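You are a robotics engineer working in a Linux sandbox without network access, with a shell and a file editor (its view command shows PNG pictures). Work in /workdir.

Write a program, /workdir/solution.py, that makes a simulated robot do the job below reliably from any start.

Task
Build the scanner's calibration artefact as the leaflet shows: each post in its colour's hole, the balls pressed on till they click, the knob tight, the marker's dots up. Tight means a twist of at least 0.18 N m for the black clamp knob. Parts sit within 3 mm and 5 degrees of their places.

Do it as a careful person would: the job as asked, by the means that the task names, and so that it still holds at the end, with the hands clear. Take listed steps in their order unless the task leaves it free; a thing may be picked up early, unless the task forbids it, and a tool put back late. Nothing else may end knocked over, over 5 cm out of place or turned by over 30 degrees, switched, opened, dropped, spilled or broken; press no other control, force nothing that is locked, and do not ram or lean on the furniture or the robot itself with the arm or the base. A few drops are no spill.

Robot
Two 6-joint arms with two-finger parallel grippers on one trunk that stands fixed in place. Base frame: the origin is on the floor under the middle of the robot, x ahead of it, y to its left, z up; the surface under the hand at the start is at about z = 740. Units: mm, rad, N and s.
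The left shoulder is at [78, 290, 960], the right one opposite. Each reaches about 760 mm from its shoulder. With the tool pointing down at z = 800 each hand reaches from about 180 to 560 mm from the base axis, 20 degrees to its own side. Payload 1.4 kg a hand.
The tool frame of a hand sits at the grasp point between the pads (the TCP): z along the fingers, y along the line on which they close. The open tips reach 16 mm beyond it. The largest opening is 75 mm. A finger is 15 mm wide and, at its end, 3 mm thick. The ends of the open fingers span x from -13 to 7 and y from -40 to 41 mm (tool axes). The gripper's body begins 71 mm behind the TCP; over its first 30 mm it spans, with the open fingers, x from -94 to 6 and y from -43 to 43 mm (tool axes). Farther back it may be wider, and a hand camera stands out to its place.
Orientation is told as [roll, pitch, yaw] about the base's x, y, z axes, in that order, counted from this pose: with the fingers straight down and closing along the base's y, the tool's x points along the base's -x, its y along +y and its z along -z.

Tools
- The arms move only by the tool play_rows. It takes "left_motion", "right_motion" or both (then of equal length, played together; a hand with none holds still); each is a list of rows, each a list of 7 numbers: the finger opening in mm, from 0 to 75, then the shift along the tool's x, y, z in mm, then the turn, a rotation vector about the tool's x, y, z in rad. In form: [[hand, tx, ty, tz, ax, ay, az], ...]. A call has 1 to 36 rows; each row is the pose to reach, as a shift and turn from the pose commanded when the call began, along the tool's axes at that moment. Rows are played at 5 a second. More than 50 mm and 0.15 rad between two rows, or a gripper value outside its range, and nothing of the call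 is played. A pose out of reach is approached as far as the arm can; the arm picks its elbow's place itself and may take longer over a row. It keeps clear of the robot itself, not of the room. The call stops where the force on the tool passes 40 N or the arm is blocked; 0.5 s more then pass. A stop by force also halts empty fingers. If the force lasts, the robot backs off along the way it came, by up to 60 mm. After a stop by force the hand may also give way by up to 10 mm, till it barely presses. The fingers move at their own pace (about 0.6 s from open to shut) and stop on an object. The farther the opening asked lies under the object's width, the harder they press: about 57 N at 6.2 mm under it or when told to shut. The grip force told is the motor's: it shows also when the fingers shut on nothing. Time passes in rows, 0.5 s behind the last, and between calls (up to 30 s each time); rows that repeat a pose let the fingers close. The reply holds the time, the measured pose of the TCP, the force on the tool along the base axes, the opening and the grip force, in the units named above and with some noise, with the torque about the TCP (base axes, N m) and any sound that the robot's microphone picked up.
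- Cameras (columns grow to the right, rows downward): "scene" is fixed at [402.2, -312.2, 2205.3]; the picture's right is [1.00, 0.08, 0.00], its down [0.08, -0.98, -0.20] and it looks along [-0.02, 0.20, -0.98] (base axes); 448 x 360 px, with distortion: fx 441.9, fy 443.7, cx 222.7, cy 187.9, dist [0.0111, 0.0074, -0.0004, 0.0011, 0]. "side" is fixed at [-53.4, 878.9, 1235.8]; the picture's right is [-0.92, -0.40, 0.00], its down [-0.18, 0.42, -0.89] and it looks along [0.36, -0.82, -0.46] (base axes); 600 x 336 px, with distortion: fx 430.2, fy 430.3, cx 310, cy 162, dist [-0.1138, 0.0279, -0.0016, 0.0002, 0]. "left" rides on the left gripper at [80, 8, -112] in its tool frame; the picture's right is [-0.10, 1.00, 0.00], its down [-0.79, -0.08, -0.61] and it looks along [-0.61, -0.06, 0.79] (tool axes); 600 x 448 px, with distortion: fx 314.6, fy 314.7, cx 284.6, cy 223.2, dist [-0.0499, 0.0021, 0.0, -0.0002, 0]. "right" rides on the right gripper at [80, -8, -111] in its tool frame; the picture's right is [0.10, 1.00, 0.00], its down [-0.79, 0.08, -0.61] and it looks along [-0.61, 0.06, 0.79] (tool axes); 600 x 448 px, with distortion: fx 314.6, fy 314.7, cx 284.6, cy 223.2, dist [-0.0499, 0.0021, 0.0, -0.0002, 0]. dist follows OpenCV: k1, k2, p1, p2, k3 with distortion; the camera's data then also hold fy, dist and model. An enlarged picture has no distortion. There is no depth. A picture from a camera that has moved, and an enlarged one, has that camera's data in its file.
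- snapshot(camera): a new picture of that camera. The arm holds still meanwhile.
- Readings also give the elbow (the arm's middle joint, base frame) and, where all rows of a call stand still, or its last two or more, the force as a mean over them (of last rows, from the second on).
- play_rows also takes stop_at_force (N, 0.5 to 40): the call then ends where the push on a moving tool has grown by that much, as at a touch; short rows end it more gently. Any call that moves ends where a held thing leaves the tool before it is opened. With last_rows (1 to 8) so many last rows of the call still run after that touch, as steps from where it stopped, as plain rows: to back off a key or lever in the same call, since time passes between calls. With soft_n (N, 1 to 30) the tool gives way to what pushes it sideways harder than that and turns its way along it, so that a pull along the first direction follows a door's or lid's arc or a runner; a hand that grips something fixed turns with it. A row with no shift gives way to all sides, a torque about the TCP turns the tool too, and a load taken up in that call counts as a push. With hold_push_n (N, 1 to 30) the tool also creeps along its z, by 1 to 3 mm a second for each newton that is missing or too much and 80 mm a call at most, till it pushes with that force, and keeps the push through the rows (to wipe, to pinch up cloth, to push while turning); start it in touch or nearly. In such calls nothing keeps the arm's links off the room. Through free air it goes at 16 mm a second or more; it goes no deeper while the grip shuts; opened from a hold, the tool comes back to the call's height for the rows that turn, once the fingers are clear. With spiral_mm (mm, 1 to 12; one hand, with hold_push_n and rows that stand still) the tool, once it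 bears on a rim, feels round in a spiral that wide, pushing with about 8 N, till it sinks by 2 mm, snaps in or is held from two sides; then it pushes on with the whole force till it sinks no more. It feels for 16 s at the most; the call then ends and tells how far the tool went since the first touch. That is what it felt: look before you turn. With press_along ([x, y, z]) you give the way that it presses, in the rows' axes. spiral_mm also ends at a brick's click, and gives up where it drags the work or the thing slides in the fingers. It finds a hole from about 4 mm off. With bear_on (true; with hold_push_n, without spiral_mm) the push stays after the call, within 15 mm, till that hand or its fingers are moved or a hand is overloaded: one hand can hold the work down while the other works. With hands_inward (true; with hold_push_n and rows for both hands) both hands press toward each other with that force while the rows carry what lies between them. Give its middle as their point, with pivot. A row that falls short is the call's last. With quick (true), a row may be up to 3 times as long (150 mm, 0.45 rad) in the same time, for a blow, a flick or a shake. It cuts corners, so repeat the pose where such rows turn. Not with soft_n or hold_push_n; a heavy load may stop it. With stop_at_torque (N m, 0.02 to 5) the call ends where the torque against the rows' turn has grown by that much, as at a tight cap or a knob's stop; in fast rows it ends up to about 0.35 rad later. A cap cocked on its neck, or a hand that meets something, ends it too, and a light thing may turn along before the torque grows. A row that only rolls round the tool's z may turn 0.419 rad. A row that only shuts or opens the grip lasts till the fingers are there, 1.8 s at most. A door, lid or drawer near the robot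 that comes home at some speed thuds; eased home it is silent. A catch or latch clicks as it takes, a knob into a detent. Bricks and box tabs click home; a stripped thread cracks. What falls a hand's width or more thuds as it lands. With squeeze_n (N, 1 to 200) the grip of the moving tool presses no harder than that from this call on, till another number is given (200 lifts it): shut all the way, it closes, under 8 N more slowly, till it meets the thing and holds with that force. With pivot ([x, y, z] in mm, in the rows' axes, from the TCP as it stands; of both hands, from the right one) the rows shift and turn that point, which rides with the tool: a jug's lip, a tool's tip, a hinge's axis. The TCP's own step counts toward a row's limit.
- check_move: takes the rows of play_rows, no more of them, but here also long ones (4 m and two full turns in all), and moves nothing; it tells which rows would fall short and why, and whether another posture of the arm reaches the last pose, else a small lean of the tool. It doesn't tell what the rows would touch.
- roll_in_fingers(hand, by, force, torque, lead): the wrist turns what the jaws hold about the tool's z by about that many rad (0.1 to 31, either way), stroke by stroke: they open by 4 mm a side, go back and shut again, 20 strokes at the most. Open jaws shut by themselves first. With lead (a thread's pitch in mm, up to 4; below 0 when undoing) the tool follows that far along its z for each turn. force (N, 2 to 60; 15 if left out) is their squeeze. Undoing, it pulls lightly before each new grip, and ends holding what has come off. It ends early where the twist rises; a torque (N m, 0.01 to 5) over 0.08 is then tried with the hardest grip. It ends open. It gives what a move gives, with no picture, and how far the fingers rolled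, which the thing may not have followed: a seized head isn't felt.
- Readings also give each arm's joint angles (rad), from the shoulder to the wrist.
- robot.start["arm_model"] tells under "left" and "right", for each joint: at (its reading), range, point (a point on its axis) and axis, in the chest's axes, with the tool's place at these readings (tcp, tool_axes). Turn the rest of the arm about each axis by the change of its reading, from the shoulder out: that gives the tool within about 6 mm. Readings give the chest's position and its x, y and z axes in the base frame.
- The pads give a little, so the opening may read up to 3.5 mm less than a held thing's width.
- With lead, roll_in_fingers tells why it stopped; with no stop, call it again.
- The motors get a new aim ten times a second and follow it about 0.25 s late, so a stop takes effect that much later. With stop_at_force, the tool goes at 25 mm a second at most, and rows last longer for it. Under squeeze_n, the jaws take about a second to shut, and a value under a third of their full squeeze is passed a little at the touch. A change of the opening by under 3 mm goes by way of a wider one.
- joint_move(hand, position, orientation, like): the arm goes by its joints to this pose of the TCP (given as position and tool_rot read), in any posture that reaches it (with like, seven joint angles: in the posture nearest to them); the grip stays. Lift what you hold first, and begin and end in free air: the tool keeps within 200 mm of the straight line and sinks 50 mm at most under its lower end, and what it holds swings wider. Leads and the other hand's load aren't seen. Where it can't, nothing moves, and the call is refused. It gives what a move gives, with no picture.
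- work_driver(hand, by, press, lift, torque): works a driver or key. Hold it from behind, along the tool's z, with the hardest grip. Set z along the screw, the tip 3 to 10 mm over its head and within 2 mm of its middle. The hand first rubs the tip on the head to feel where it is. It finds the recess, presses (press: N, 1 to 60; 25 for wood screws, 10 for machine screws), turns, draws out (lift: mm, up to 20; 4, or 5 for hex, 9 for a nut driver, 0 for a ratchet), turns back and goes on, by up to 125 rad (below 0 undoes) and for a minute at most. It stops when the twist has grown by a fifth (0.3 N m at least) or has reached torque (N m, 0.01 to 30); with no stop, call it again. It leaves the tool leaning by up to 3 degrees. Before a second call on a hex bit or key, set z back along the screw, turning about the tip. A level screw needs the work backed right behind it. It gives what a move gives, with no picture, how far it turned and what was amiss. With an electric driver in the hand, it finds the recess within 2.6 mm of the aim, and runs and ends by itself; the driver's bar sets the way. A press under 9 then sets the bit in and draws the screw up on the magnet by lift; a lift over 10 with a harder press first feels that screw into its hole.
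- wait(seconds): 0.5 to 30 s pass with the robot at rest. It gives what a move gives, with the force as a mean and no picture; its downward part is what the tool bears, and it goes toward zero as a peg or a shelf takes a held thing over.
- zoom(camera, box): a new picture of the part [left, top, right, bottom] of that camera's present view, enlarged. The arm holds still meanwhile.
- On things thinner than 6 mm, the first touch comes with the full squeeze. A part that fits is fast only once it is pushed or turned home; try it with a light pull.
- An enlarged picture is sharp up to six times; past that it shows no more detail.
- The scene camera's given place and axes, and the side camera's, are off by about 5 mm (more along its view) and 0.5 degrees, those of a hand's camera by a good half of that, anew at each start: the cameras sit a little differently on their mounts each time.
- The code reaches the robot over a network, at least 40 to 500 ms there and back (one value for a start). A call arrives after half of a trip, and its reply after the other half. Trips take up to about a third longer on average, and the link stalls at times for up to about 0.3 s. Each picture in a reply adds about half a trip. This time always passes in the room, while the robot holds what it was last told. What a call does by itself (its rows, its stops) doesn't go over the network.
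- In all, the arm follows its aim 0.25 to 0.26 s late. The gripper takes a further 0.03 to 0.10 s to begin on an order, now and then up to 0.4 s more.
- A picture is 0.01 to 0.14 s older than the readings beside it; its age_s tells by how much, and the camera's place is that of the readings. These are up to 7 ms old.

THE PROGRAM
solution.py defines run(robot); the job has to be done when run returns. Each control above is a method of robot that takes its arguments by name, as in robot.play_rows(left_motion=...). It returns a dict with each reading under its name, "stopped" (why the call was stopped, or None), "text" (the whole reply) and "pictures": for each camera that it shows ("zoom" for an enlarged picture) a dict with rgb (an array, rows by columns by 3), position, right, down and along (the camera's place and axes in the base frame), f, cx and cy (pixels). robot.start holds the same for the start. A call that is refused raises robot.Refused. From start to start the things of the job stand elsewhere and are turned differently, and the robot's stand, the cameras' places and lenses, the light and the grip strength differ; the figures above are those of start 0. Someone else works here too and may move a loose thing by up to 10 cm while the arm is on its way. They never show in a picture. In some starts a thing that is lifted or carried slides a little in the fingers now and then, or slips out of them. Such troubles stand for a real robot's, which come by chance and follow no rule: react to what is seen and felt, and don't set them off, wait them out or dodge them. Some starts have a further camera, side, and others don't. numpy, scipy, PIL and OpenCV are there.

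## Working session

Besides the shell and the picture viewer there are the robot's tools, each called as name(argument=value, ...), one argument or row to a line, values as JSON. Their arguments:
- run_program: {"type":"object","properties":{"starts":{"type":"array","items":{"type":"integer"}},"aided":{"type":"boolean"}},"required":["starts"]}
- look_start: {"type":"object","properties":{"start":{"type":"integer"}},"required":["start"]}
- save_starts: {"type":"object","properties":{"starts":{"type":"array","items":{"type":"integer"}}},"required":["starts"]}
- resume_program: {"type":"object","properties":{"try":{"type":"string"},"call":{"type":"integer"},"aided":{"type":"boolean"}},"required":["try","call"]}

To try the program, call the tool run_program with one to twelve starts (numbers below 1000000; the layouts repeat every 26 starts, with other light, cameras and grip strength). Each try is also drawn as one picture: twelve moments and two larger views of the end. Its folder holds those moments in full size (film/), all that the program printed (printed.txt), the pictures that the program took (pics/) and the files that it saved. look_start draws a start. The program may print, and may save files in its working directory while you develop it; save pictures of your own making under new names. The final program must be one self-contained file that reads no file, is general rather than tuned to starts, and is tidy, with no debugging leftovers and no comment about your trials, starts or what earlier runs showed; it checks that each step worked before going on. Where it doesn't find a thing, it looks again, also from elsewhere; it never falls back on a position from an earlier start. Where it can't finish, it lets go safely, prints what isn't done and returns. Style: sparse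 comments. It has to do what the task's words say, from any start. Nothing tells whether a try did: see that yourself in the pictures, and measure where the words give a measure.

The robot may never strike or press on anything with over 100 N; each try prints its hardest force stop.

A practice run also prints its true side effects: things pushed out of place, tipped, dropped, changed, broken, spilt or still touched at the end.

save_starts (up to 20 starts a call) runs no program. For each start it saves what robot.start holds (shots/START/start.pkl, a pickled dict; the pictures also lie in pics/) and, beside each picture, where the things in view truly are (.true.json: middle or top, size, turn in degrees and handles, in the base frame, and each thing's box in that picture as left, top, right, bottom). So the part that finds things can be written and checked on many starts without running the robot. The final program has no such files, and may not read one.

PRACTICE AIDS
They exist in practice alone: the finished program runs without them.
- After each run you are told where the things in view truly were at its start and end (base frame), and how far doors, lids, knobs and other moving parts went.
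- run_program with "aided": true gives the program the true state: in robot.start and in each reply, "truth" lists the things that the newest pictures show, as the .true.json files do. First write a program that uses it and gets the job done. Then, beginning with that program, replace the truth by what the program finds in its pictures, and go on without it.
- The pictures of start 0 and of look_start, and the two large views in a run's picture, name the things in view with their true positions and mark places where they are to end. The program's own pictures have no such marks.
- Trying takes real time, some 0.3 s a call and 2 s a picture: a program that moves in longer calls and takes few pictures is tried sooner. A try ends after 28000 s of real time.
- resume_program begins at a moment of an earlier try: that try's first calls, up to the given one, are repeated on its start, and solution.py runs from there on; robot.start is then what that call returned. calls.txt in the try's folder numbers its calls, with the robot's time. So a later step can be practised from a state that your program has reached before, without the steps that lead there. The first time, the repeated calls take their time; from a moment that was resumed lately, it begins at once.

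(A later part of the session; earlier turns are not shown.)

View /workdir/v/a.png

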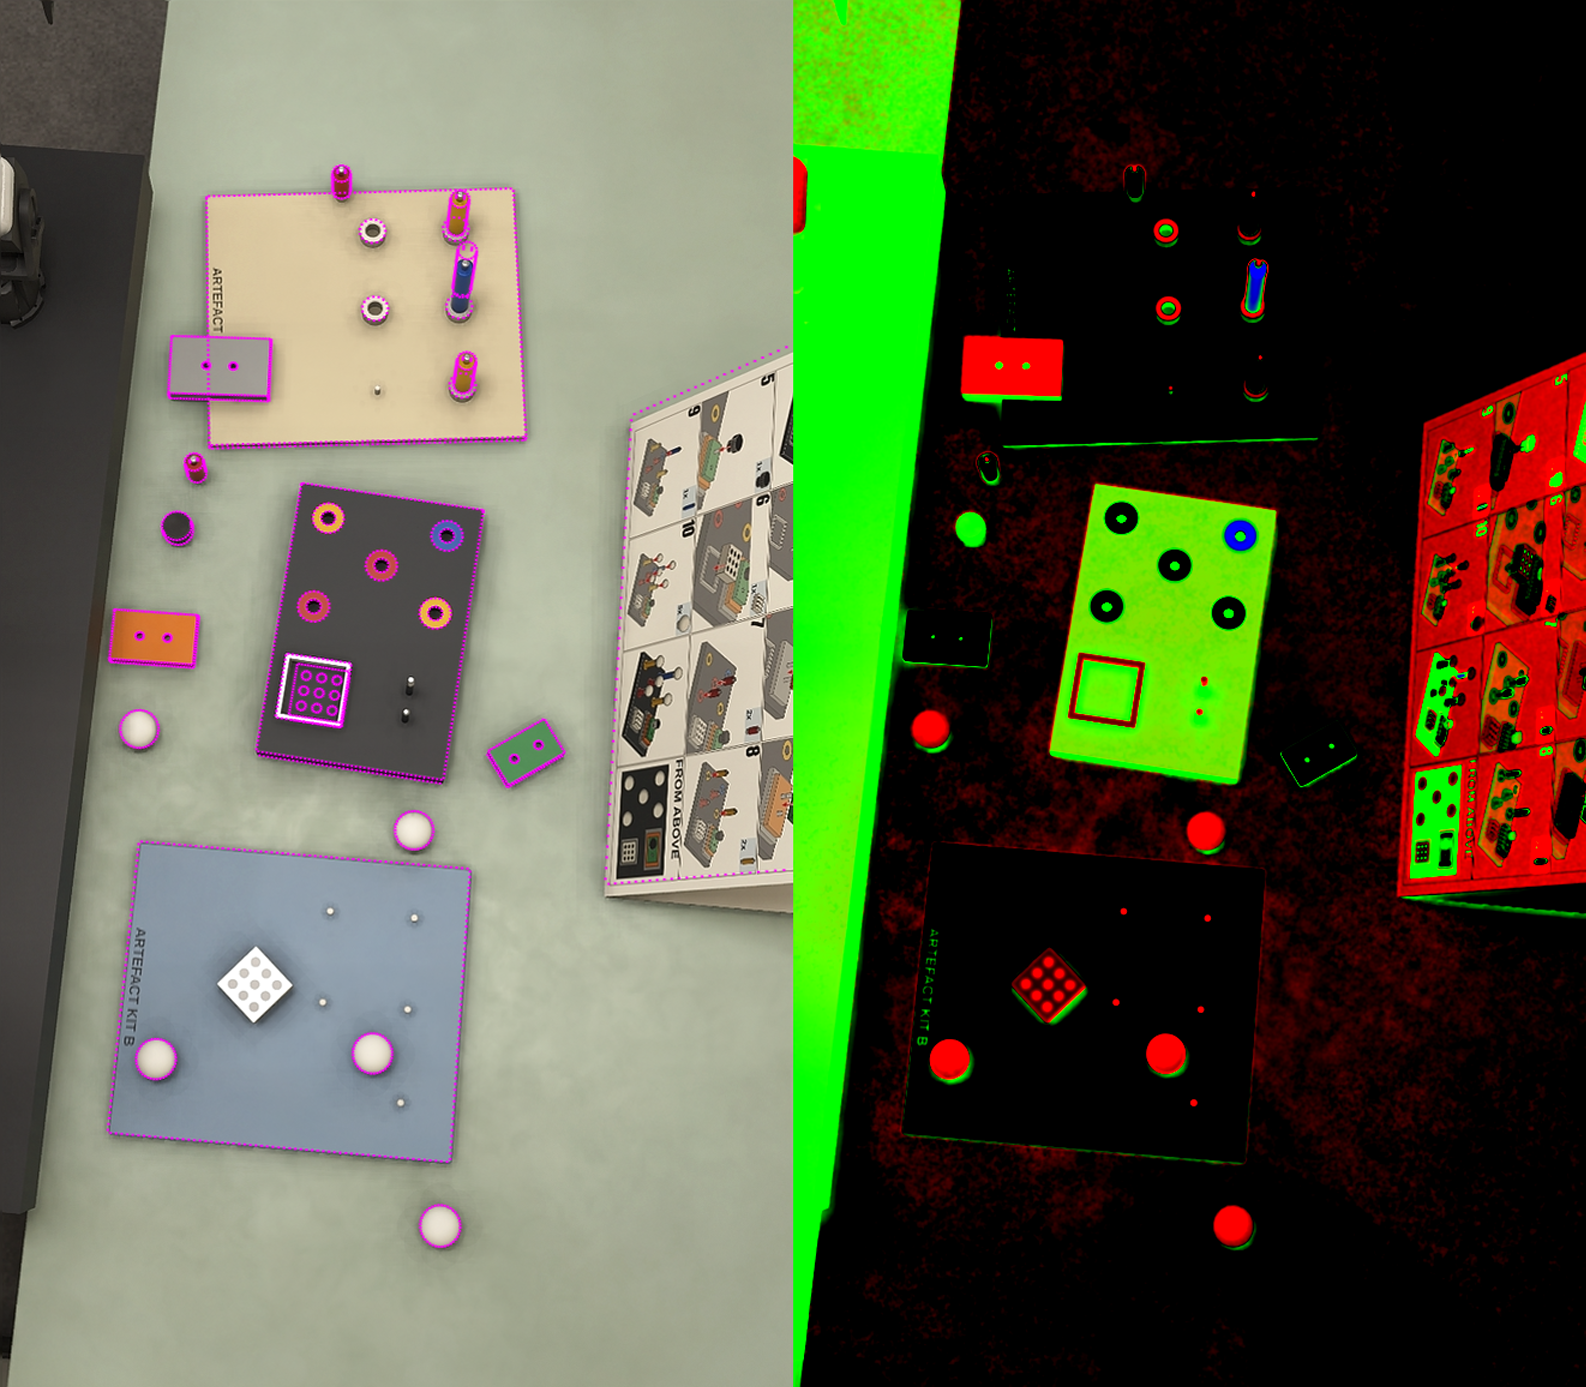

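```bash
cd /workdir && ls -la && wc -l src/*.py && cat lib.txt build.sh L.py
```

```text
total 63392
drwxr-xr-x 10 agent agent     4096 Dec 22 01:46 .
drwxr-xr-x 22 root  root      4096 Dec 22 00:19 ..
-rw-r--r--  1 agent agent      199 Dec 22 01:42 L.py
drwxr-xr-x  2 agent agent     4096 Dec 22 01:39 __pycache__
-rwxr-xr-x  1 agent agent       95 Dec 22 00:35 build.sh
-rw-r--r--  1 agent agent 64645603 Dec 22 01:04 cal.pkl
-rw-r--r--  1 agent agent    44837 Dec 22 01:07 cal2.pkl
-rw-r--r--  1 agent agent     5082 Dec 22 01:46 dv.py
-rw-r--r--  1 agent agent     1583 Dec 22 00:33 k0.py
-rw-r--r--  1 agent agent      645 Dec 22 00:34 k1.py
-rw-r--r--  1 agent agent       83 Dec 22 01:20 lib.txt
-rw-r--r--  1 agent agent     1093 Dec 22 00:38 m0.py
-rw-r--r--  1 agent agent     1339 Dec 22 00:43 m1.py
-rw-r--r--  1 agent agent     1009 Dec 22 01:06 m10.py
-rw-r--r--  1 agent agent     1313 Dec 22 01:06 m11.py
-rw-r--r--  1 agent agent     1364 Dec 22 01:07 m12.py
-rw-r--r--  1 agent agent      274 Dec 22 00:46 m2.py
-rw-r--r--  1 agent agent      965 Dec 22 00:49 m3.py
-rw-r--r--  1 agent agent      519 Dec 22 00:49 m4.py
-rw-r--r--  1 agent agent     1219 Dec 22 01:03 m5.py
-rw-r--r--  1 agent agent      297 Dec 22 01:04 m6.py
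-rw-r--r--  1 agent agent      258 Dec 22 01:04 m7.py
-rw-r--r--  1 agent agent     1128 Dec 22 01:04 m8.py
-rw-r--r--  1 agent agent      876 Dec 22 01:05 m9.py
-rw-r--r--  1 agent agent      616 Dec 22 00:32 mont.py
drwxr-xr-x  2 agent agent     4096 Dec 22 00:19 pics
drwxr-xr-x 30 agent agent     4096 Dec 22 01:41 runs
drwxr-xr-x 22 agent agent     4096 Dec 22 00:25 shots
-rw-r--r--  1 agent agent    39237 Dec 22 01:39 solution.py
drwxr-xr-x  2 agent agent     4096 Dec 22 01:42 src
drwxr-xr-x  3 agent agent     4096 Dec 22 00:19 start0
drwxr-xr-x  2 agent agent     4096 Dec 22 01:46 sv
-rw-r--r--  1 agent agent      864 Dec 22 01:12 t1.py
-rw-r--r--  1 agent agent     1783 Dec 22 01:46 t10.py
-rw-r--r--  1 agent agent      143 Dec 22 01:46 t11.py
-rw-r--r--  1 agent agent      706 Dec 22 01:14 t2.py
-rw-r--r--  1 agent agent      550 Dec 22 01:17 t3.py
-rw-r--r--  1 agent agent      260 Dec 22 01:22 t4.py
-rw-r--r--  1 agent agent      894 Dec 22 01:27 t5.py
-rw-r--r--  1 agent agent      399 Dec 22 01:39 t6.py
-rw-r--r--  1 agent agent      896 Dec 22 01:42 t7.py
-rw-r--r--  1 agent agent      382 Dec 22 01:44 t8.py
-rw-r--r--  1 agent agent     1500 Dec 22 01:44 t9.py
-rw-r--r--  1 agent agent      925 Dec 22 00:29 tab.py
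drwxr-xr-x  2 agent agent     4096 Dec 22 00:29 v
  161 src/a_geom.py
   44 src/b_arm0.py
   36 src/c_cam.py
  141 src/d_shape.py
   38 src/e1.py
   19 src/e10.py
   25 src/e2.py
   35 src/e3.py
   31 src/e4.py
   25 src/e5.py
   85 src/e6.py
   20 src/e7.py
   21 src/e8.py
   21 src/e9.py
  105 src/e_kit.py
  181 src/f_fit.py
  107 src/g_arm.py
   73 src/h_world.py
  166 src/i_find.py
   32 src/x_dev.py
 1366 total
a_geom.py c_cam.py d_shape.py e_kit.py f_fit.py g_arm.py h_world.py x_dev.py e6.py
#!/bin/sh
cd /workdir/src; cat "$@" > ../solution.py; cd ..; python3 -m py_compile solution.py
for _f in('src/a_geom.py','src/c_cam.py','src/d_shape.py','src/e_kit.py','src/f_fit.py','src/g_arm.py','src/h_world.py','src/i_find.py','dv.py'): exec(compile(open('/workdir/'+_f).read(),_f,'exec'))
```

```bash
cd /workdir && cat src/a_geom.py src/c_cam.py src/d_shape.py src/e_kit.py
```

```text
import functools
import itertools

import cv2
import numpy as np
from scipy import ndimage, optimize
from scipy.spatial import ConvexHull
from scipy.spatial.transform import Rotation

HANDS = ("left", "right")
UP = np.array([0.0, 0.0, 1.0])
DOWN = np.diag([-1.0, 1.0, -1.0])


def unit(v):
    v = np.asarray(v, float)
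    return v / np.maximum(np.linalg.norm(v, axis=-1, keepdims=True), 1e-12)


def norm(v):
    return float(np.linalg.norm(v))


def wrap(a, period=2 * np.pi):
    return (a + period / 2) % period - period / 2


def turn(v):
    return cv2.Rodrigues(np.asarray(v, float))[0]


def turn_of(R):
    return Rotation.from_matrix(R[:3, :3]).as_rotvec()


def rx(a):
    return turn([a, 0, 0])


def ry(a):
    return turn([0, a, 0])


def rz(a):
    return turn([0, 0, a])


def pose(p=(0, 0, 0), R=None):
    T = np.eye(4)
    T[:3, 3] = p
    if R is not None:
        T[:3, :3] = R
    return T


def inv(T):
    return pose(-T[:3, :3].T @ T[:3, 3], T[:3, :3].T)


def apply(T, P):
    return np.asarray(P, float) @ T[:3, :3].T + T[:3, 3]


def shifted(T, d):
    return pose(T[:3, 3] + d, T[:3, :3])


def twist(x):
    return pose(x[:3], turn(x[3:6]))


def gap(A, B):
    """Shift and turn from A to B, along A's axes."""
    D = inv(A) @ B
    return np.r_[D[:3, 3], turn_of(D)]


def between(A, B, t):
    return A @ twist(gap(A, B) * t)


def swing(a, b):
    """The least rotation that takes direction a to b."""
    a, b = unit(a), unit(b)
    c = np.cross(a, b)
    if norm(c) < 1e-9:
        return np.eye(3) if a @ b > 0 else turn(np.pi * unit(np.cross(a, [0.6, 0.8, 0.1])))
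    return turn(unit(c) * np.arctan2(norm(c), a @ b))


def angle(a, b):
    return float(np.arccos(np.clip(unit(a) @ unit(b), -1, 1)))


def heading(T):
    return float(np.arctan2(T[1, 0], T[0, 0]))


def tool_axes(yaw, lean=0.0, side=0.0):
    """Fingers down, leaning forward by lean about their closing line."""
    return rz(yaw) @ ry(-lean) @ rx(side) @ DOWN


# Arm: yaw, three pitch joints, a sideways joint and a roll.

SIDE = {"left": 1.0, "right": -1.0}
UPPER, FORE, FORE_BEND, WRIST = 264.0, 252.24, 0.2402, 74.0
WRIST_IN_TOOL = np.array([-44.0, 0.0, -166.3])
Q_LOW = np.array([-2.583, -1.536, 0.24, -1.536, 0.035, -2.059])
Q_HIGH = np.array([3.019, 2.059, 3.054, 1.536, 3.107, 2.059])


def arm_frames(hand, q):
    """Points and axes of the six joints, and the tool's pose."""
    s = SIDE[hand]
    R = rz(-s * q[0])
    foot = np.array([60.0, 300.0 * s, 960.0])
    shoulder = foot + 20 * R[:, 0]
    elbow = shoulder + R @ ry(q[1]) @ [0, 0, UPPER]
    knuckle = elbow + R @ ry(q[1] + q[2] - FORE_BEND) @ [0, 0, FORE]
    R4 = R @ ry(q[1] + q[2] + q[3] - np.pi)
    wrist = knuckle - WRIST * R4[:, 2]
    R5 = R4 @ rx(s * (q[4] - np.pi / 2))
    tool = R5 @ rz(s * q[5]) @ DOWN
    points = np.array([foot, shoulder, elbow, knuckle, wrist, wrist])
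    axes = np.array([-s * UP, R[:, 1], R[:, 1], R[:, 1], s * R4[:, 0], s * R5[:, 2]])
    return points, axes, pose(wrist - tool @ WRIST_IN_TOOL, tool)


def fk(hand, q):
    return arm_frames(hand, q)[2]


def ik(hand, T, offset=0.0):
    """Joint readings for one pose or a stack of poses, and their margin to the joints' ends."""
    s = SIDE[hand]
    R = T[..., :3, :3]
    w = T[..., :3, 3] + R @ WRIST_IN_TOOL - [60.0, 300.0 * s, 960.0]
    yaw = np.arctan2(w[..., 1], w[..., 0])
    c, n = np.cos(yaw)[..., None], np.sin(yaw)[..., None]
    M = R @ DOWN
    row0, row1 = c * M[..., 0, :] + n * M[..., 1, :], c * M[..., 1, :] - n * M[..., 0, :]
    pitch = np.arctan2(row0[..., 2], M[..., 2, 2])
    side = -np.arcsin(np.clip(row1[..., 2], -1, 1))
    roll = np.arctan2(row1[..., 0], row1[..., 1])
    dr = np.hypot(w[..., 0], w[..., 1]) + WRIST * np.sin(pitch) - 20
    dz = w[..., 2] + WRIST * np.cos(pitch)
    cosine = (dr ** 2 + dz ** 2 - UPPER ** 2 - FORE ** 2) / (2 * UPPER * FORE)
    bend = np.arccos(np.clip(cosine, -1, 1))
    q1 = np.arctan2(dr, dz) - np.arctan2(FORE * np.sin(bend), UPPER + FORE * np.cos(bend))
    q2 = bend + FORE_BEND
    q = np.stack([-s * yaw, q1, q2, pitch + np.pi - q1 - q2, s * side + np.pi / 2, s * roll], -1) - offset
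    room = np.minimum(q - Q_LOW, Q_HIGH - q)
    bend = np.minimum(bend, q[..., 2] - FORE_BEND)
    room[..., 2] = np.minimum((bend - 0.3) / 2 - np.maximum(cosine - 1, 0), room[..., 2])
    return q, room.min(-1)


def jacobian(hand, q):
    points, axes, T = arm_frames(hand, q)
    return np.vstack([np.cross(axes, T[:3, 3] - points).T, axes.T])


class View:
    """A picture with its lens; points are given in the camera's own axes."""

    def __init__(self, data):
        self.rgb = np.ascontiguousarray(data["rgb"])
        self.f = np.array([data["f"], data.get("fy", data["f"])], float)
        self.c = np.array([data["cx"], data["cy"]], float)
        self.dist = np.array(data.get("dist", np.zeros(5)), float)
        self.T = pose(data["position"], Rotation.from_matrix(
            np.array([data["right"], data["down"], data["along"]]).T).as_matrix())
        self.size = np.array(self.rgb.shape[1::-1])

    def pixel(self, P):
        P = np.asarray(P, float)
        n = np.clip(P[..., :2] / np.maximum(P[..., 2:], 1e-3), -2.0, 2.0)
        if self.dist.any():
            k1, k2, p1, p2, k3 = self.dist
            x, y = n[..., 0], n[..., 1]
            r = x * x + y * y
            g = 1 + r * (k1 + r * (k2 + r * k3))
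            n = np.stack([x * g + 2 * p1 * x * y + p2 * (r + 2 * x * x),
                          y * g + p1 * (r + 2 * y * y) + 2 * p2 * x * y], -1)
        return n * self.f + self.c

    def ray(self, uv):
        uv = np.asarray(uv, float)
        d = np.concatenate([(uv - self.c) / self.f, np.ones(uv.shape[:-1] + (1,))], -1)
        if self.dist.any():
            for _ in range(6):
                d[..., :2] += (uv - self.pixel(d)) / self.f
        return d

    def inside(self, uv, edge=0.0):
        return ((uv >= edge) & (uv <= self.size - 1 - edge)).all(-1)


def steps(a, b, step):
    n = max(2, int(round(norm(np.subtract(b, a)) / step)))
    return np.linspace(a, b, 2 * n + 1)[1::2]


class Hull:
    def __init__(self, corners, colour=None, lines=()):
        self.corners, self.colour = np.array(corners, float), colour
        self.planes = np.unique(ConvexHull(self.corners).equations.round(5), axis=0)
        self.lines = [(self.corners[i], self.corners[j]) for i, j in lines]

    def distance(self, P):
        return (P @ self.planes[:, :3].T + self.planes[:, 3]).max(-1)

    def cut(self, eye, rays, grow=0.0):
        return clip_rays(self.planes, eye, rays, grow)

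    def outline(self, eye, step):
        runs = [(steps(a, b, step), unit(b - a)) for a, b in self.lines]
        return [(P, np.broadcast_to(d, P.shape)) for P, d in runs]

    def skin(self):
        return np.vstack([self.corners] + [steps(a, b, 8.0) for a, b in self.lines])


class Rod:
    """An upright cylinder; edges names its drawn edges: bottom, side, top."""

    def __init__(self, radius, low, high, colour=None, at=(0, 0), edges="bst"):
        self.radius, self.low, self.high, self.colour, self.edges = radius, low, high, colour, edges
        self.at = np.array([*at, 0.0])
        self.planes = np.array([[0, 0, -1.0, low], [0, 0, 1.0, -high]])

    def distance(self, P):
        d = np.linalg.norm((P - self.at)[..., :2], axis=-1) - self.radius
        return np.maximum(d, np.maximum(self.low - P[..., 2], P[..., 2] - self.high))

    def cut(self, eye, rays, grow=0.0):
        a, b = clip_rays(self.planes, eye, rays, grow)
        c, d = clip_round((eye - self.at)[:2], rays[:, :2], self.radius + grow)
        return np.maximum(a, c), np.minimum(b, d)

    def outline(self, eye, step):
        runs = [circle(self.at + z * UP, UP, self.radius, step)
                for z, name in ((self.low, "b"), (self.high, "t")) if name in self.edges]
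        e = (eye - self.at)[:2]
        if "s" in self.edges and norm(e) > 1.2 * self.radius:
            for s in (-1, 1):
                a = np.arctan2(e[1], e[0]) + s * np.arccos(self.radius / norm(e))
                foot = self.at + self.radius * np.array([np.cos(a), np.sin(a), 0])
                P = steps(foot + self.low * UP, foot + self.high * UP, step)
                runs.append((P, np.broadcast_to(UP, P.shape)))
        return runs

    def skin(self):
        levels = np.linspace(self.low, self.high, 2 + int((self.high - self.low) / 8))
        return np.vstack([circle(self.at + z * UP, UP, self.radius, 6.0, 8)[0] for z in levels])


class Globe:
    def __init__(self, radius, at, colour=None):
        self.radius, self.at, self.colour = radius, np.array(at, float), colour

    def distance(self, P):
        return np.linalg.norm(P - self.at, axis=-1) - self.radius

    def cut(self, eye, rays, grow=0.0):
        return clip_round(eye - self.at, rays, self.radius + grow)

    def outline(self, eye, step):
        e = eye - self.at
        k = (self.radius / norm(e)) ** 2
        return [circle(self.at + k * e, e, self.radius * np.sqrt(1 - k), step)]

    def skin(self):
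        z = np.linspace(-1, 1, 70)
        a = 2.4 * np.arange(70)
        return self.at + self.radius * np.c_[np.sqrt(1 - z * z) * np.cos(a), np.sqrt(1 - z * z) * np.sin(a), z]


def circle(at, axis, radius, step, least=12):
    a = np.linspace(0, 2 * np.pi, max(least, int(2 * np.pi * radius / step)), endpoint=False)[:, None]
    u, v = swing(UP, axis).T[:2]
    return at + radius * (np.cos(a) * u + np.sin(a) * v), np.cos(a) * v - np.sin(a) * u


def clip_rays(planes, eye, rays, grow):
    speed = rays @ planes[:, :3].T
    speed[np.abs(speed) < 1e-9] = 1e-9
    t = (grow - planes[:, :3] @ eye - planes[:, 3]) / speed
    return np.where(speed < 0, t, -np.inf).max(1), np.where(speed > 0, t, np.inf).min(1)


def clip_round(eye, rays, radius):
    a, b = (rays * rays).sum(1) + 1e-12, rays @ eye
    root = b * b - a * (eye @ eye - radius ** 2)
    half = np.sqrt(np.maximum(root, 0))
    return np.where(root > 0, (-b - half) / a, np.inf), (-b + half) / a


def box(low, high, colour=None, edges="bst"):
    corners = list(itertools.product(*zip(low, high)))
    lines = {"b": [(0, 2), (2, 6), (6, 4), (4, 0)], "s": [(0, 1), (2, 3), (4, 5), (6, 7)],
             "t": [(1, 3), (3, 7), (7, 5), (5, 1)]}
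    return Hull(corners, colour, [line for name in edges for line in lines[name]])


def disc(radius, z, colour, at):
    return Rod(radius, z - 0.5, z, colour, at, "t")


class Shape:
    def __init__(self, solids, middle=0.0):
        self.solids, self.middle = solids, middle * UP
        self.skin = np.vstack([s.skin() for s in solids])
        self.reach = np.linalg.norm(self.skin - self.middle, axis=1).max()

    def distance(self, P):
        return np.min([s.distance(P) for s in self.solids], 0)

    def first_hit(self, eye, P, grow=0.0):
        """Where the rays to P first meet the shape (1 is at P), and on which solid."""
        cuts = [s.cut(eye, P - eye, grow) for s in self.solids]
        t = np.array([np.where((a < b) & (b > 0), a, np.inf) for a, b in cuts])
        return t.min(0), t.argmin(0)

    def edges(self, eye, step):
        """Edge points seen from eye, the way across each, and the colours on its two sides."""
        runs = [run for s in self.solids for run in s.outline(eye, step)]
        P, along = np.vstack([r[0] for r in runs]), np.vstack([r[1] for r in runs])
        across = np.cross(along, unit(P - eye))
        keep = (self.first_hit(eye, P, -0.2)[0] > 1) & (np.linalg.norm(across, axis=1) > 0.25)
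        P, along, across = P[keep], along[keep], unit(across[keep])
        names = np.array([s.colour or "" for s in self.solids] + [""])
        sides = []
        for s in (-0.6, 0.6):
            t, i = self.first_hit(eye, P + s * across)
            sides.append(names[np.where(np.isfinite(t), i, -1)])
        return P, along, across, sides


# The kit, in mm. A part's origin is the middle of its underside, the base's the middle of its top.

TABLE_Z, PLATE, TRAY = 740.0, 20.0, 8.0
HOLES = (("red", (-57.0, 0.0)), ("red", (-12.0, -52.0)), ("yellow", (-22.0, 52.0)),
         ("yellow", (-92.0, -52.0)), ("blue", (-92.0, 52.0)))
STUD, PIN, FRAME = (50.0, 40.0), (74.0, 40.0), (62.0, -40.0)
STUD_TOP, PIN_TOP = 50.0, 34.0
BLOCKS = {"grey": (88.0, 54.0), "orange": (72.0, 44.0), "green": (56.0, 34.0)}
POSTS = {"red": 52.0, "yellow": 74.0, "blue": 96.0}
THICK, SPIGOT, TIP = 12.0, 13.0, 9.0
BALL_R, BALL_Z = 16.0, 20.0


def base_shape(ring=13.5, hole=6.1, outer=28.1, inner=23.0, high=7.0):
    solids = [box((-120, -80, -PLATE), (120, 80, 0), "dark")]
    for colour, at in HOLES:
        solids += [disc(ring, 0.1, colour, at), disc(hole, 0.15, "dark", at)]
    x, y = FRAME
    for k in range(4):
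        R = rz(k * np.pi / 2)
        corners = [R @ [u, v * u, z] + [x, y, 0] for z in (0, high) for u in (inner, outer) for v in (-1, 1)]
        solids.append(Hull(corners, None, [(6, 7)]))
    solids += [Rod(2.8, 0, STUD_TOP, None, STUD, ""), Rod(2.9, 0, PIN_TOP, None, PIN, "")]
    return Shape(solids)


def block_shape(colour):
    a, b = np.divide(BLOCKS[colour], 2)
    tint = "pale" if colour == "grey" else colour
    return Shape([box((-a, -b, 0), (a, b, THICK), tint)] +
                 [disc(3.5, THICK + 0.05, None, (x, 0)) for x in (-12, 12)], THICK / 2)


def post_shape(colour):
    top = POSTS[colour]
    return Shape([Rod(8.0, SPIGOT, top - TIP, colour), Rod(6.0, 0, SPIGOT, edges="s"),
                  Rod(3.5, top - TIP, top - 1, edges="s")], top / 2)


def tray_shape(colour, sockets, pins):
    return Shape([box((-140, -120, 0), (140, 120, TRAY), colour)] +
                 [Rod(11.5, TRAY, TRAY + 12, None, at, "t") for at in sockets] +
                 [Rod(3.5, TRAY, TRAY + 9, None, at, "") for at in pins], TRAY)


def leaflet_shape():
    corners = [ry(np.pi / 6) @ p for p in itertools.product((0, 3), (-210, 210), (0, 297))]
    return Shape([Hull(corners, "pale", [(0, 2), (0, 1), (2, 3), (1, 3)])])


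SHAPES = {
    "base": base_shape(),
    "leaflet": leaflet_shape(),
    "beige tray": tray_shape("beige", [(85, 75), (85, 0), (85, -75), (10, 75), (10, 0)], [(10, -75)]),
    "blue tray": tray_shape("sky", [], [(95, 75), (95, 0), (95, -75), (25, 75), (25, 0)]),
    "marker": Shape([box((-22, -22, 0), (22, 22, 22), "pale")] +
                    [disc(3.7, 22.05, "dark", (x, y)) for x in (-13, 0, 13) for y in (-13, 0, 13)], 11),
    "knob": Shape([Rod(12.8, 11, 25, "dark"), Rod(7.0, 3, 11, "dark", edges="s"), Rod(8.5, 0, 3, "dark")], 14),
    "ball": Shape([Globe(BALL_R, BALL_Z * UP, "pale"), Rod(8.0, 0, 7, edges="bs")], BALL_Z),
    **{colour + " block": block_shape(colour) for colour in BLOCKS},
    **{colour + " post": post_shape(colour) for colour in POSTS},
}


PARTS = ["grey block", "orange block", "green block", "knob", "marker", "red post", "red post",
         "yellow post", "yellow post", "blue post"] + ["ball"] * 5
LYING, OVER = ry(np.pi / 2), ry(np.pi)
RESTS = {"block": [np.eye(3), rx(np.pi / 2)], "marker": [np.eye(3), LYING, OVER], "knob": [np.eye(3), LYING, OVER],
         "post": [np.eye(3), LYING], "ball": [np.eye(3), ry(np.radians(66))]}


def family(kind):
    return kind.split()[-1]


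def is_round(kind):
    return family(kind) in ("post", "ball", "knob")


FINGER = ((16, -7, 1.7), (4, -17.5, 4.1), (-10, -26.6, 6.3), (-28, -38, 13.55), (-43, -49, 19.9))


def finger_piece(width, side, levels, lines):
    return Hull([(x, side * (width / 2 + 0.25 + y), z) for z, front, thick in levels
                 for x in (front, 6) for y in (0, thick)], "dark", lines)


def finger_shape(width):
    return Shape([finger_piece(width, side, pair, [(0, 4), (3, 7)])
                  for side in (-1, 1) for pair in zip(FINGER, FINGER[1:])])


@functools.lru_cache(None)
def hand_shape(width):
    """The fingers and the gripper's body, in the tool's axes."""
    pieces = [(FINGER[0], FINGER[1], FINGER[2]), (FINGER[2], (-43, -52, 20)), ((-41, -70, 21), (-52, -94, 27), (-71, -94, 27))]
    lines = [(0, 4), (1, 5), (2, 6), (3, 7)]
    return Shape([finger_piece(width, side, levels, lines) for side in (-1, 1) for levels in pieces] +
                 [box((-94, -45, -92), (6, 45, -66), "dark")])


def nominal_mount(hand):
    return pose((80, 8 * SIDE[hand], -111.6), rz(np.radians(90 + 5.6 * SIDE[hand])) @ rx(np.radians(-37.78)))
```

```bash
cd /workdir && cat src/f_fit.py src/g_arm.py
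```

```text
# Pictures: colours, and fitting a shape's edges to them.

HUES = {"red": -8.0, "orange": -53.0, "yellow": -76.0, "green": -143.0, "blue": 128.0}
TINTS = {"table": (-0.06, -0.075), "pale": (0.0, 0.0), "beige": (0.06, -0.145), "sky": (-0.135, 0.14)}


def ramp(x, low, high):
    return np.clip((x - low) / (high - low), 0, 1)


def chroma(rgb):
    L = np.log(rgb.astype(np.float32) + 8)
    return np.stack([L[..., 0] - L[..., 1], L[..., 2] - L[..., 1]], -1)


def colour_cast(rgb):
    """A camera's colour cast, from the pale green of the table."""
    px = rgb.reshape(-1, 3)
    c = chroma(px[(px.min(1) > 70) & (px.max(1) < 245)])
    c = c[(c.sum(1) < -0.07) & (c[:, 0] < 0.06)]
    counts, a, b = np.histogram2d(*c.T, bins=60, range=[[-0.4, 0.2], [-0.45, 0.15]])
    i, j = np.unravel_index(ndimage.gaussian_filter(counts, 1.2).argmax(), counts.shape)
    return np.array([a[i], b[j]]) + 0.005 - TINTS["table"]


def colour_map(rgb, cast, name):
    """How much each pixel looks like the named colour, from 0 to 1."""
    c = chroma(rgb) - cast.astype(np.float32)
    strength, level = np.hypot(c[..., 0], c[..., 1]), rgb.mean(-1)
    if name == "dark":
        return ramp(level, 115, 70) * ramp(strength, 0.5, 0.3)
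    if name in TINTS:
        off = np.hypot(c[..., 0] - TINTS[name][0], c[..., 1] - TINTS[name][1])
        return ramp(level, 55, 95) * ramp(off, 0.09, 0.035)
    off = np.abs(wrap(np.degrees(np.arctan2(c[..., 1], c[..., 0])) - HUES[name], 360.0))
    return ramp(strength, 0.22, 0.6) * ramp(off, 32, 14) * ramp(rgb.max(-1), 15, 35)


def sample(image, uv):
    uv = uv.astype(np.float32)
    return cv2.remap(image, uv[..., 0], uv[..., 1], cv2.INTER_LINEAR, borderMode=cv2.BORDER_REPLICATE)


class Picture(View):
    def __init__(self, data, cast):
        super().__init__(data)
        self.cast, self.maps = cast, {}
        self.smooth = cv2.GaussianBlur(self.rgb.astype(np.float32), (0, 0), 0.8)

    def colour(self, name):
        if name not in self.maps:
            self.maps[name] = colour_map(self.smooth, self.cast, name).astype(np.float32)
        return self.maps[name]

    def grain(self):
        """Edge direction at each pixel, as a vector at twice its angle, at most 1 long."""
        if "grain" not in self.maps:
            gx, gy = (cv2.Sobel(self.smooth, -1, i, 1 - i) / 8 for i in (1, 0))
            v = np.dstack([(gx * gx - gy * gy).mean(-1), 2 * (gx * gy).mean(-1)])
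            floor = (1.5 + 0.015 * self.smooth.mean(-1)) ** 2
            self.maps["grain"] = v / (np.linalg.norm(v, axis=-1) + floor)[..., None]
        return self.maps["grain"]


class Trace:
    """The edges of a shape at pose T (camera axes) as a picture should show them."""

    def __init__(self, picture, shape, T, others, pixels=5.0):
        self.picture = picture
        self.scale = picture.f[0] / max(norm(apply(T, shape.middle)), 60.0)
        P, along, across, sides = shape.edges(inv(T)[:3, 3], max(pixels / self.scale, shape.reach / 40))
        Q = apply(T, P)
        keep = picture.inside(picture.pixel(Q), 4) & (Q[:, 2] > 30)
        for other, S in others:
            back = inv(S)
            for s in (-1.2, 1.2):
                keep &= other.first_hit(back[:3, 3], apply(back @ T, P + s * across))[0] > 0.99
        self.P, self.sides = P[keep], [side[keep] for side in sides]
        self.uv = picture.pixel(Q[keep])
        tangent = unit(picture.pixel(apply(T, self.P + 0.1 * along[keep])) - self.uv)
        normal = tangent[:, ::-1] * [1, -1]
        sign = ((picture.pixel(apply(T, self.P + 0.1 * across[keep])) - self.uv) * normal).sum(1)
        self.normal = normal * np.sign(sign)[:, None]
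        self.outer = self.sides[0] != self.sides[1]

    def colour_terms(self):
        for name in set(self.sides[0]) | set(self.sides[1]):
            sign = (self.sides[1] == name) * 1.0 - (self.sides[0] == name)
            if name and sign.any():
                yield name, sign

    def shifts(self, reach):
        """Score of each shift of the whole trace in the picture, and those shifts."""
        stride = max(1.0, reach / 20)
        axis = np.arange(-reach, reach + 0.1, stride)
        grid = np.stack(np.meshgrid(axis, axis), -1).reshape(-1, 2)
        blur = max(stride, 0.7 * self.scale, 1.0)
        pick = slice(None, None, 1 + len(self.uv) // 160)
        uv, n = self.uv[pick, None] + grid, self.normal[pick]
        double = np.c_[n[:, 0] ** 2 - n[:, 1] ** 2, 2 * n[:, 0] * n[:, 1]]
        score = (sample(cv2.GaussianBlur(self.picture.grain(), (0, 0), blur), uv) * double[:, None]).sum((0, 2))
        for name, sign in self.colour_terms():
            image = cv2.GaussianBlur(self.picture.colour(name), (0, 0), blur * 0.7)
            d = 1.5 * blur * n[:, None]
            score += 0.7 * sign[pick] @ (sample(image, uv + d) - sample(image, uv - d))
        return score / len(n), grid

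    def peaks(self, reach, count=4):
        """Offsets and strengths of the best edges found across each point."""
        t = np.arange(-int(reach) - 4, int(reach) + 5.0)
        uv = self.uv[:, None] + t[:, None] * self.normal[:, None]
        line = sample(self.picture.smooth, uv)
        slope = np.sqrt((((line[:, 2:] - line[:, :-2]) / 2) ** 2).mean(-1))[:, 2:-2]
        hint = np.zeros(slope.shape)
        for name, sign in self.colour_terms():
            m = sample(self.picture.colour(name), uv)
            hint += sign[:, None] * (m[:, 6:] - m[:, :-6])
        floor = 1.0 + 0.012 * line.mean(-1)[:, 3:-3]
        strength = slope / (slope + floor) * np.where(self.outer[:, None], 0.55 + 0.45 * np.clip(hint * 1.5, -1, 1), 0.7)
        a, b, c = slope[:, :-2], slope[:, 1:-1], slope[:, 2:]
        strength = np.where((b > a) & (b >= c), strength[:, 1:-1], 0)
        offset = t[4:-4] + 0.5 * (a - c) / np.minimum(a - 2 * b + c, -1e-6)
        best = np.argsort(-strength, 1)[:, :count]
        return np.take_along_axis(offset, best, 1).clip(-reach - 1, reach + 1), np.take_along_axis(strength, best, 1)


class Fit:
    """The pose of a shape in a camera's axes, drawn from a guess to the edges in its pictures.

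    sigma is the guess's doubt (shift and turn, along the shape's axes, about its middle); others hide it.
    """

    def __init__(self, pictures, shape, guess, sigma, others=(), search=0.0):
        self.pictures, self.shape, self.others = pictures, shape, others
        self.middle = pose(shape.middle)
        self.guess, self.T = guess, guess
        self.prior = np.diag(np.asarray(sigma, float) ** -2) if np.ndim(sigma) == 1 else np.linalg.inv(sigma)
        self.support, self.count, self.info = 0.0, 0, self.prior
        if search:
            self.shift(search)
        for reach in (3.0, 1.5, 0.6, 0.0):
            self.settle(reach)

    def shift(self, search):
        trace = Trace(self.pictures[0], self.shape, self.T, self.others)
        if len(trace.P) > 8:
            reach = search * trace.scale
            score, grid = trace.shifts(reach)
            d = grid[np.argmax(score - 0.03 * (grid ** 2).sum(1) / reach ** 2)]
            mid = trace.uv.mean(0)
            self.T = pose(R=swing(trace.picture.ray(mid), trace.picture.ray(mid + d))) @ self.T

    def moved(self, x):
        return self.T @ self.middle @ twist(x) @ inv(self.middle)

    def settle(self, reach):
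        rows = []
        for picture in self.pictures:
            trace = Trace(picture, self.shape, self.T, self.others)
            if len(trace.P) > 3:
                slopes = [((picture.pixel(apply(self.moved(x), trace.P)) - trace.uv) * trace.normal).sum(1) / x.sum()
                          for x in np.diag([0.01] * 3 + [1e-4] * 3)]
                pixels = max(reach * trace.scale, 2.5)
                rows.append((np.array(slopes).T, *trace.peaks(pixels), np.full(len(trace.P), pixels)))
        if not rows:
            self.support, self.count = 0.0, 0
            return
        J, offset, strength, pixels = (np.concatenate(r) for r in zip(*rows))
        away = gap(self.guess @ self.middle, self.T @ self.middle)
        x, each = np.zeros(6), np.arange(len(J))
        for share in (0.8, 0.6, 0.45, 0.35, 0.3, 0.3):
            spread = share * pixels
            weight = strength * np.exp(-0.5 * ((offset - (J @ x)[:, None]) / spread[:, None]) ** 2)
            best = weight.argmax(1)
            w = weight[each, best] ** 2 / spread ** 2 * 0.5
            self.info = J.T @ (J * w[:, None]) + self.prior
            x = np.linalg.solve(self.info, J.T @ (w * offset[each, best]) - self.prior @ away)
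        self.T = self.moved(x)
        self.support, self.count = float(weight[each, best].mean()), len(J)


# Moving an arm whose joints stick, and whose readings are off by a constant angle each.

STICK = np.radians([0.5, 1.5, 1.1, 0.9, 0.75, 0.85])
DROOP = np.radians([0.0, -0.27, 0.0, 0.0, 0.0, 0.0])
PLAY = np.radians([0.2, 0.08, 0.0, 0.08, 0.1, 0.08])
SHAKE = np.array([1, 1, -1, 1, 1, 1]) * STICK


def read_pose(reply, hand):
    R = Rotation.from_euler("xyz", reply[hand + "_tool_rot"]).as_matrix() @ DOWN
    return pose(reply[hand + "_position"], R)


class Arm:
    def __init__(self, robot, hand):
        self.robot, self.hand = robot, hand
        self.offset, self.mount = np.zeros(6), nominal_mount(hand)
        self.take(robot.start)
        self.aim, self.grip = self.q.copy(), 75.0

    def take(self, reply):
        self.reply = reply
        self.q = ik(self.hand, read_pose(reply, self.hand))[0]
        self.width = reply[self.hand + "_grip_width"]
        self.force = np.array(reply.get(self.hand + "_mean force", reply[self.hand + "_force"]))

    @property
    def joints(self):
        """The readings, with the slack of the gears taken up."""
        return self.q + PLAY * np.clip((self.q - self.aim) / (0.6 * STICK), -1, 1)

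    @property
    def T(self):
        return fk(self.hand, self.joints + self.offset)

    def solve(self, T):
        return ik(self.hand, T, self.offset)[0]

    def margin(self, T):
        return ik(self.hand, T, self.offset)[1]

    def rows(self, path):
        start = fk(self.hand, self.aim)
        return [[float(self.grip), *map(float, gap(start, fk(self.hand, q)))] for q in path]

    def pace(self, path, step=47.0, spin=0.14):
        """The path with rows put in wherever it would go too fast."""
        paced, last = [], self.aim
        for q in path:
            for n in range(1, 200):
                part = np.linspace(last, q, n + 1)
                poses = [fk(self.hand, p) for p in part]
                d = np.array([gap(a, b) for a, b in zip(poses, poses[1:])])
                if np.linalg.norm(d[:, :3], axis=1).max() < step and np.linalg.norm(d[:, 3:], axis=1).max() < spin:
                    break
            paced += list(part[1:])
            last = q
        return paced

    def play(self, path, grip=None, **options):
        self.grip = self.grip if grip is None else grip
        path = self.pace(path)
        for i in range(0, len(path), 36):
            part = path[i:i + 36]
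            self.take(self.robot.play_rows(**{self.hand + "_motion": self.rows(part)}, **options))
            self.aim = np.array(part[-1])
            if self.reply["stopped"]:
                self.aim = self.q.copy()
                break
        return self.reply

    def sync(self, q=None):
        """Go by the joints, which makes the commanded pose known again."""
        q = self.q if q is None else q
        T = fk(self.hand, q)
        rot = Rotation.from_matrix(T[:3, :3] @ DOWN).as_euler("xyz")
        self.take(self.robot.joint_move(hand=self.hand, position=T[:3, 3].tolist(), orientation=rot.tolist(),
                                        like=np.insert(q, 2, 0.0).tolist()))
        self.aim = np.array(q)

    def line(self, A, B, step):
        d = gap(A, B)
        n = max(1, int(np.ceil(max(norm(d[:3]), 300 * norm(d[3:])) / step)))
        return [self.solve(between(A, B, (i + 1) / n)) for i in range(n)]

    def lead(self, path):
        """Commands that make the sticking joints follow a path from where they are."""
        commands, at, lag = [], self.q.copy(), self.aim - self.q
        for q in path:
            moves = np.abs(q - at) > 0.15 * STICK
            lag = np.where(moves, DROOP + np.sign(q - at) * STICK, lag)
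            at = np.where(moves, q, at)
            commands.append(at + lag)
        return commands

    def glide(self, T, step=8.0, **options):
        path = self.lead(self.line(self.T, T, step))
        first = self.q + path[0] - self.line(self.T, T, step)[0]
        return self.play([first] + path + path[-1:], **options)

    def shake(self, q, sizes=(1.7, -1.5, 1.35, -1.2, 1.05, -0.9, 0.7)):
        return [q + DROOP + k * SHAKE for k in sizes for _ in range(2)] + [q + DROOP]

    def squeeze(self, grip, **options):
        return self.play([self.aim], grip, **options)
```

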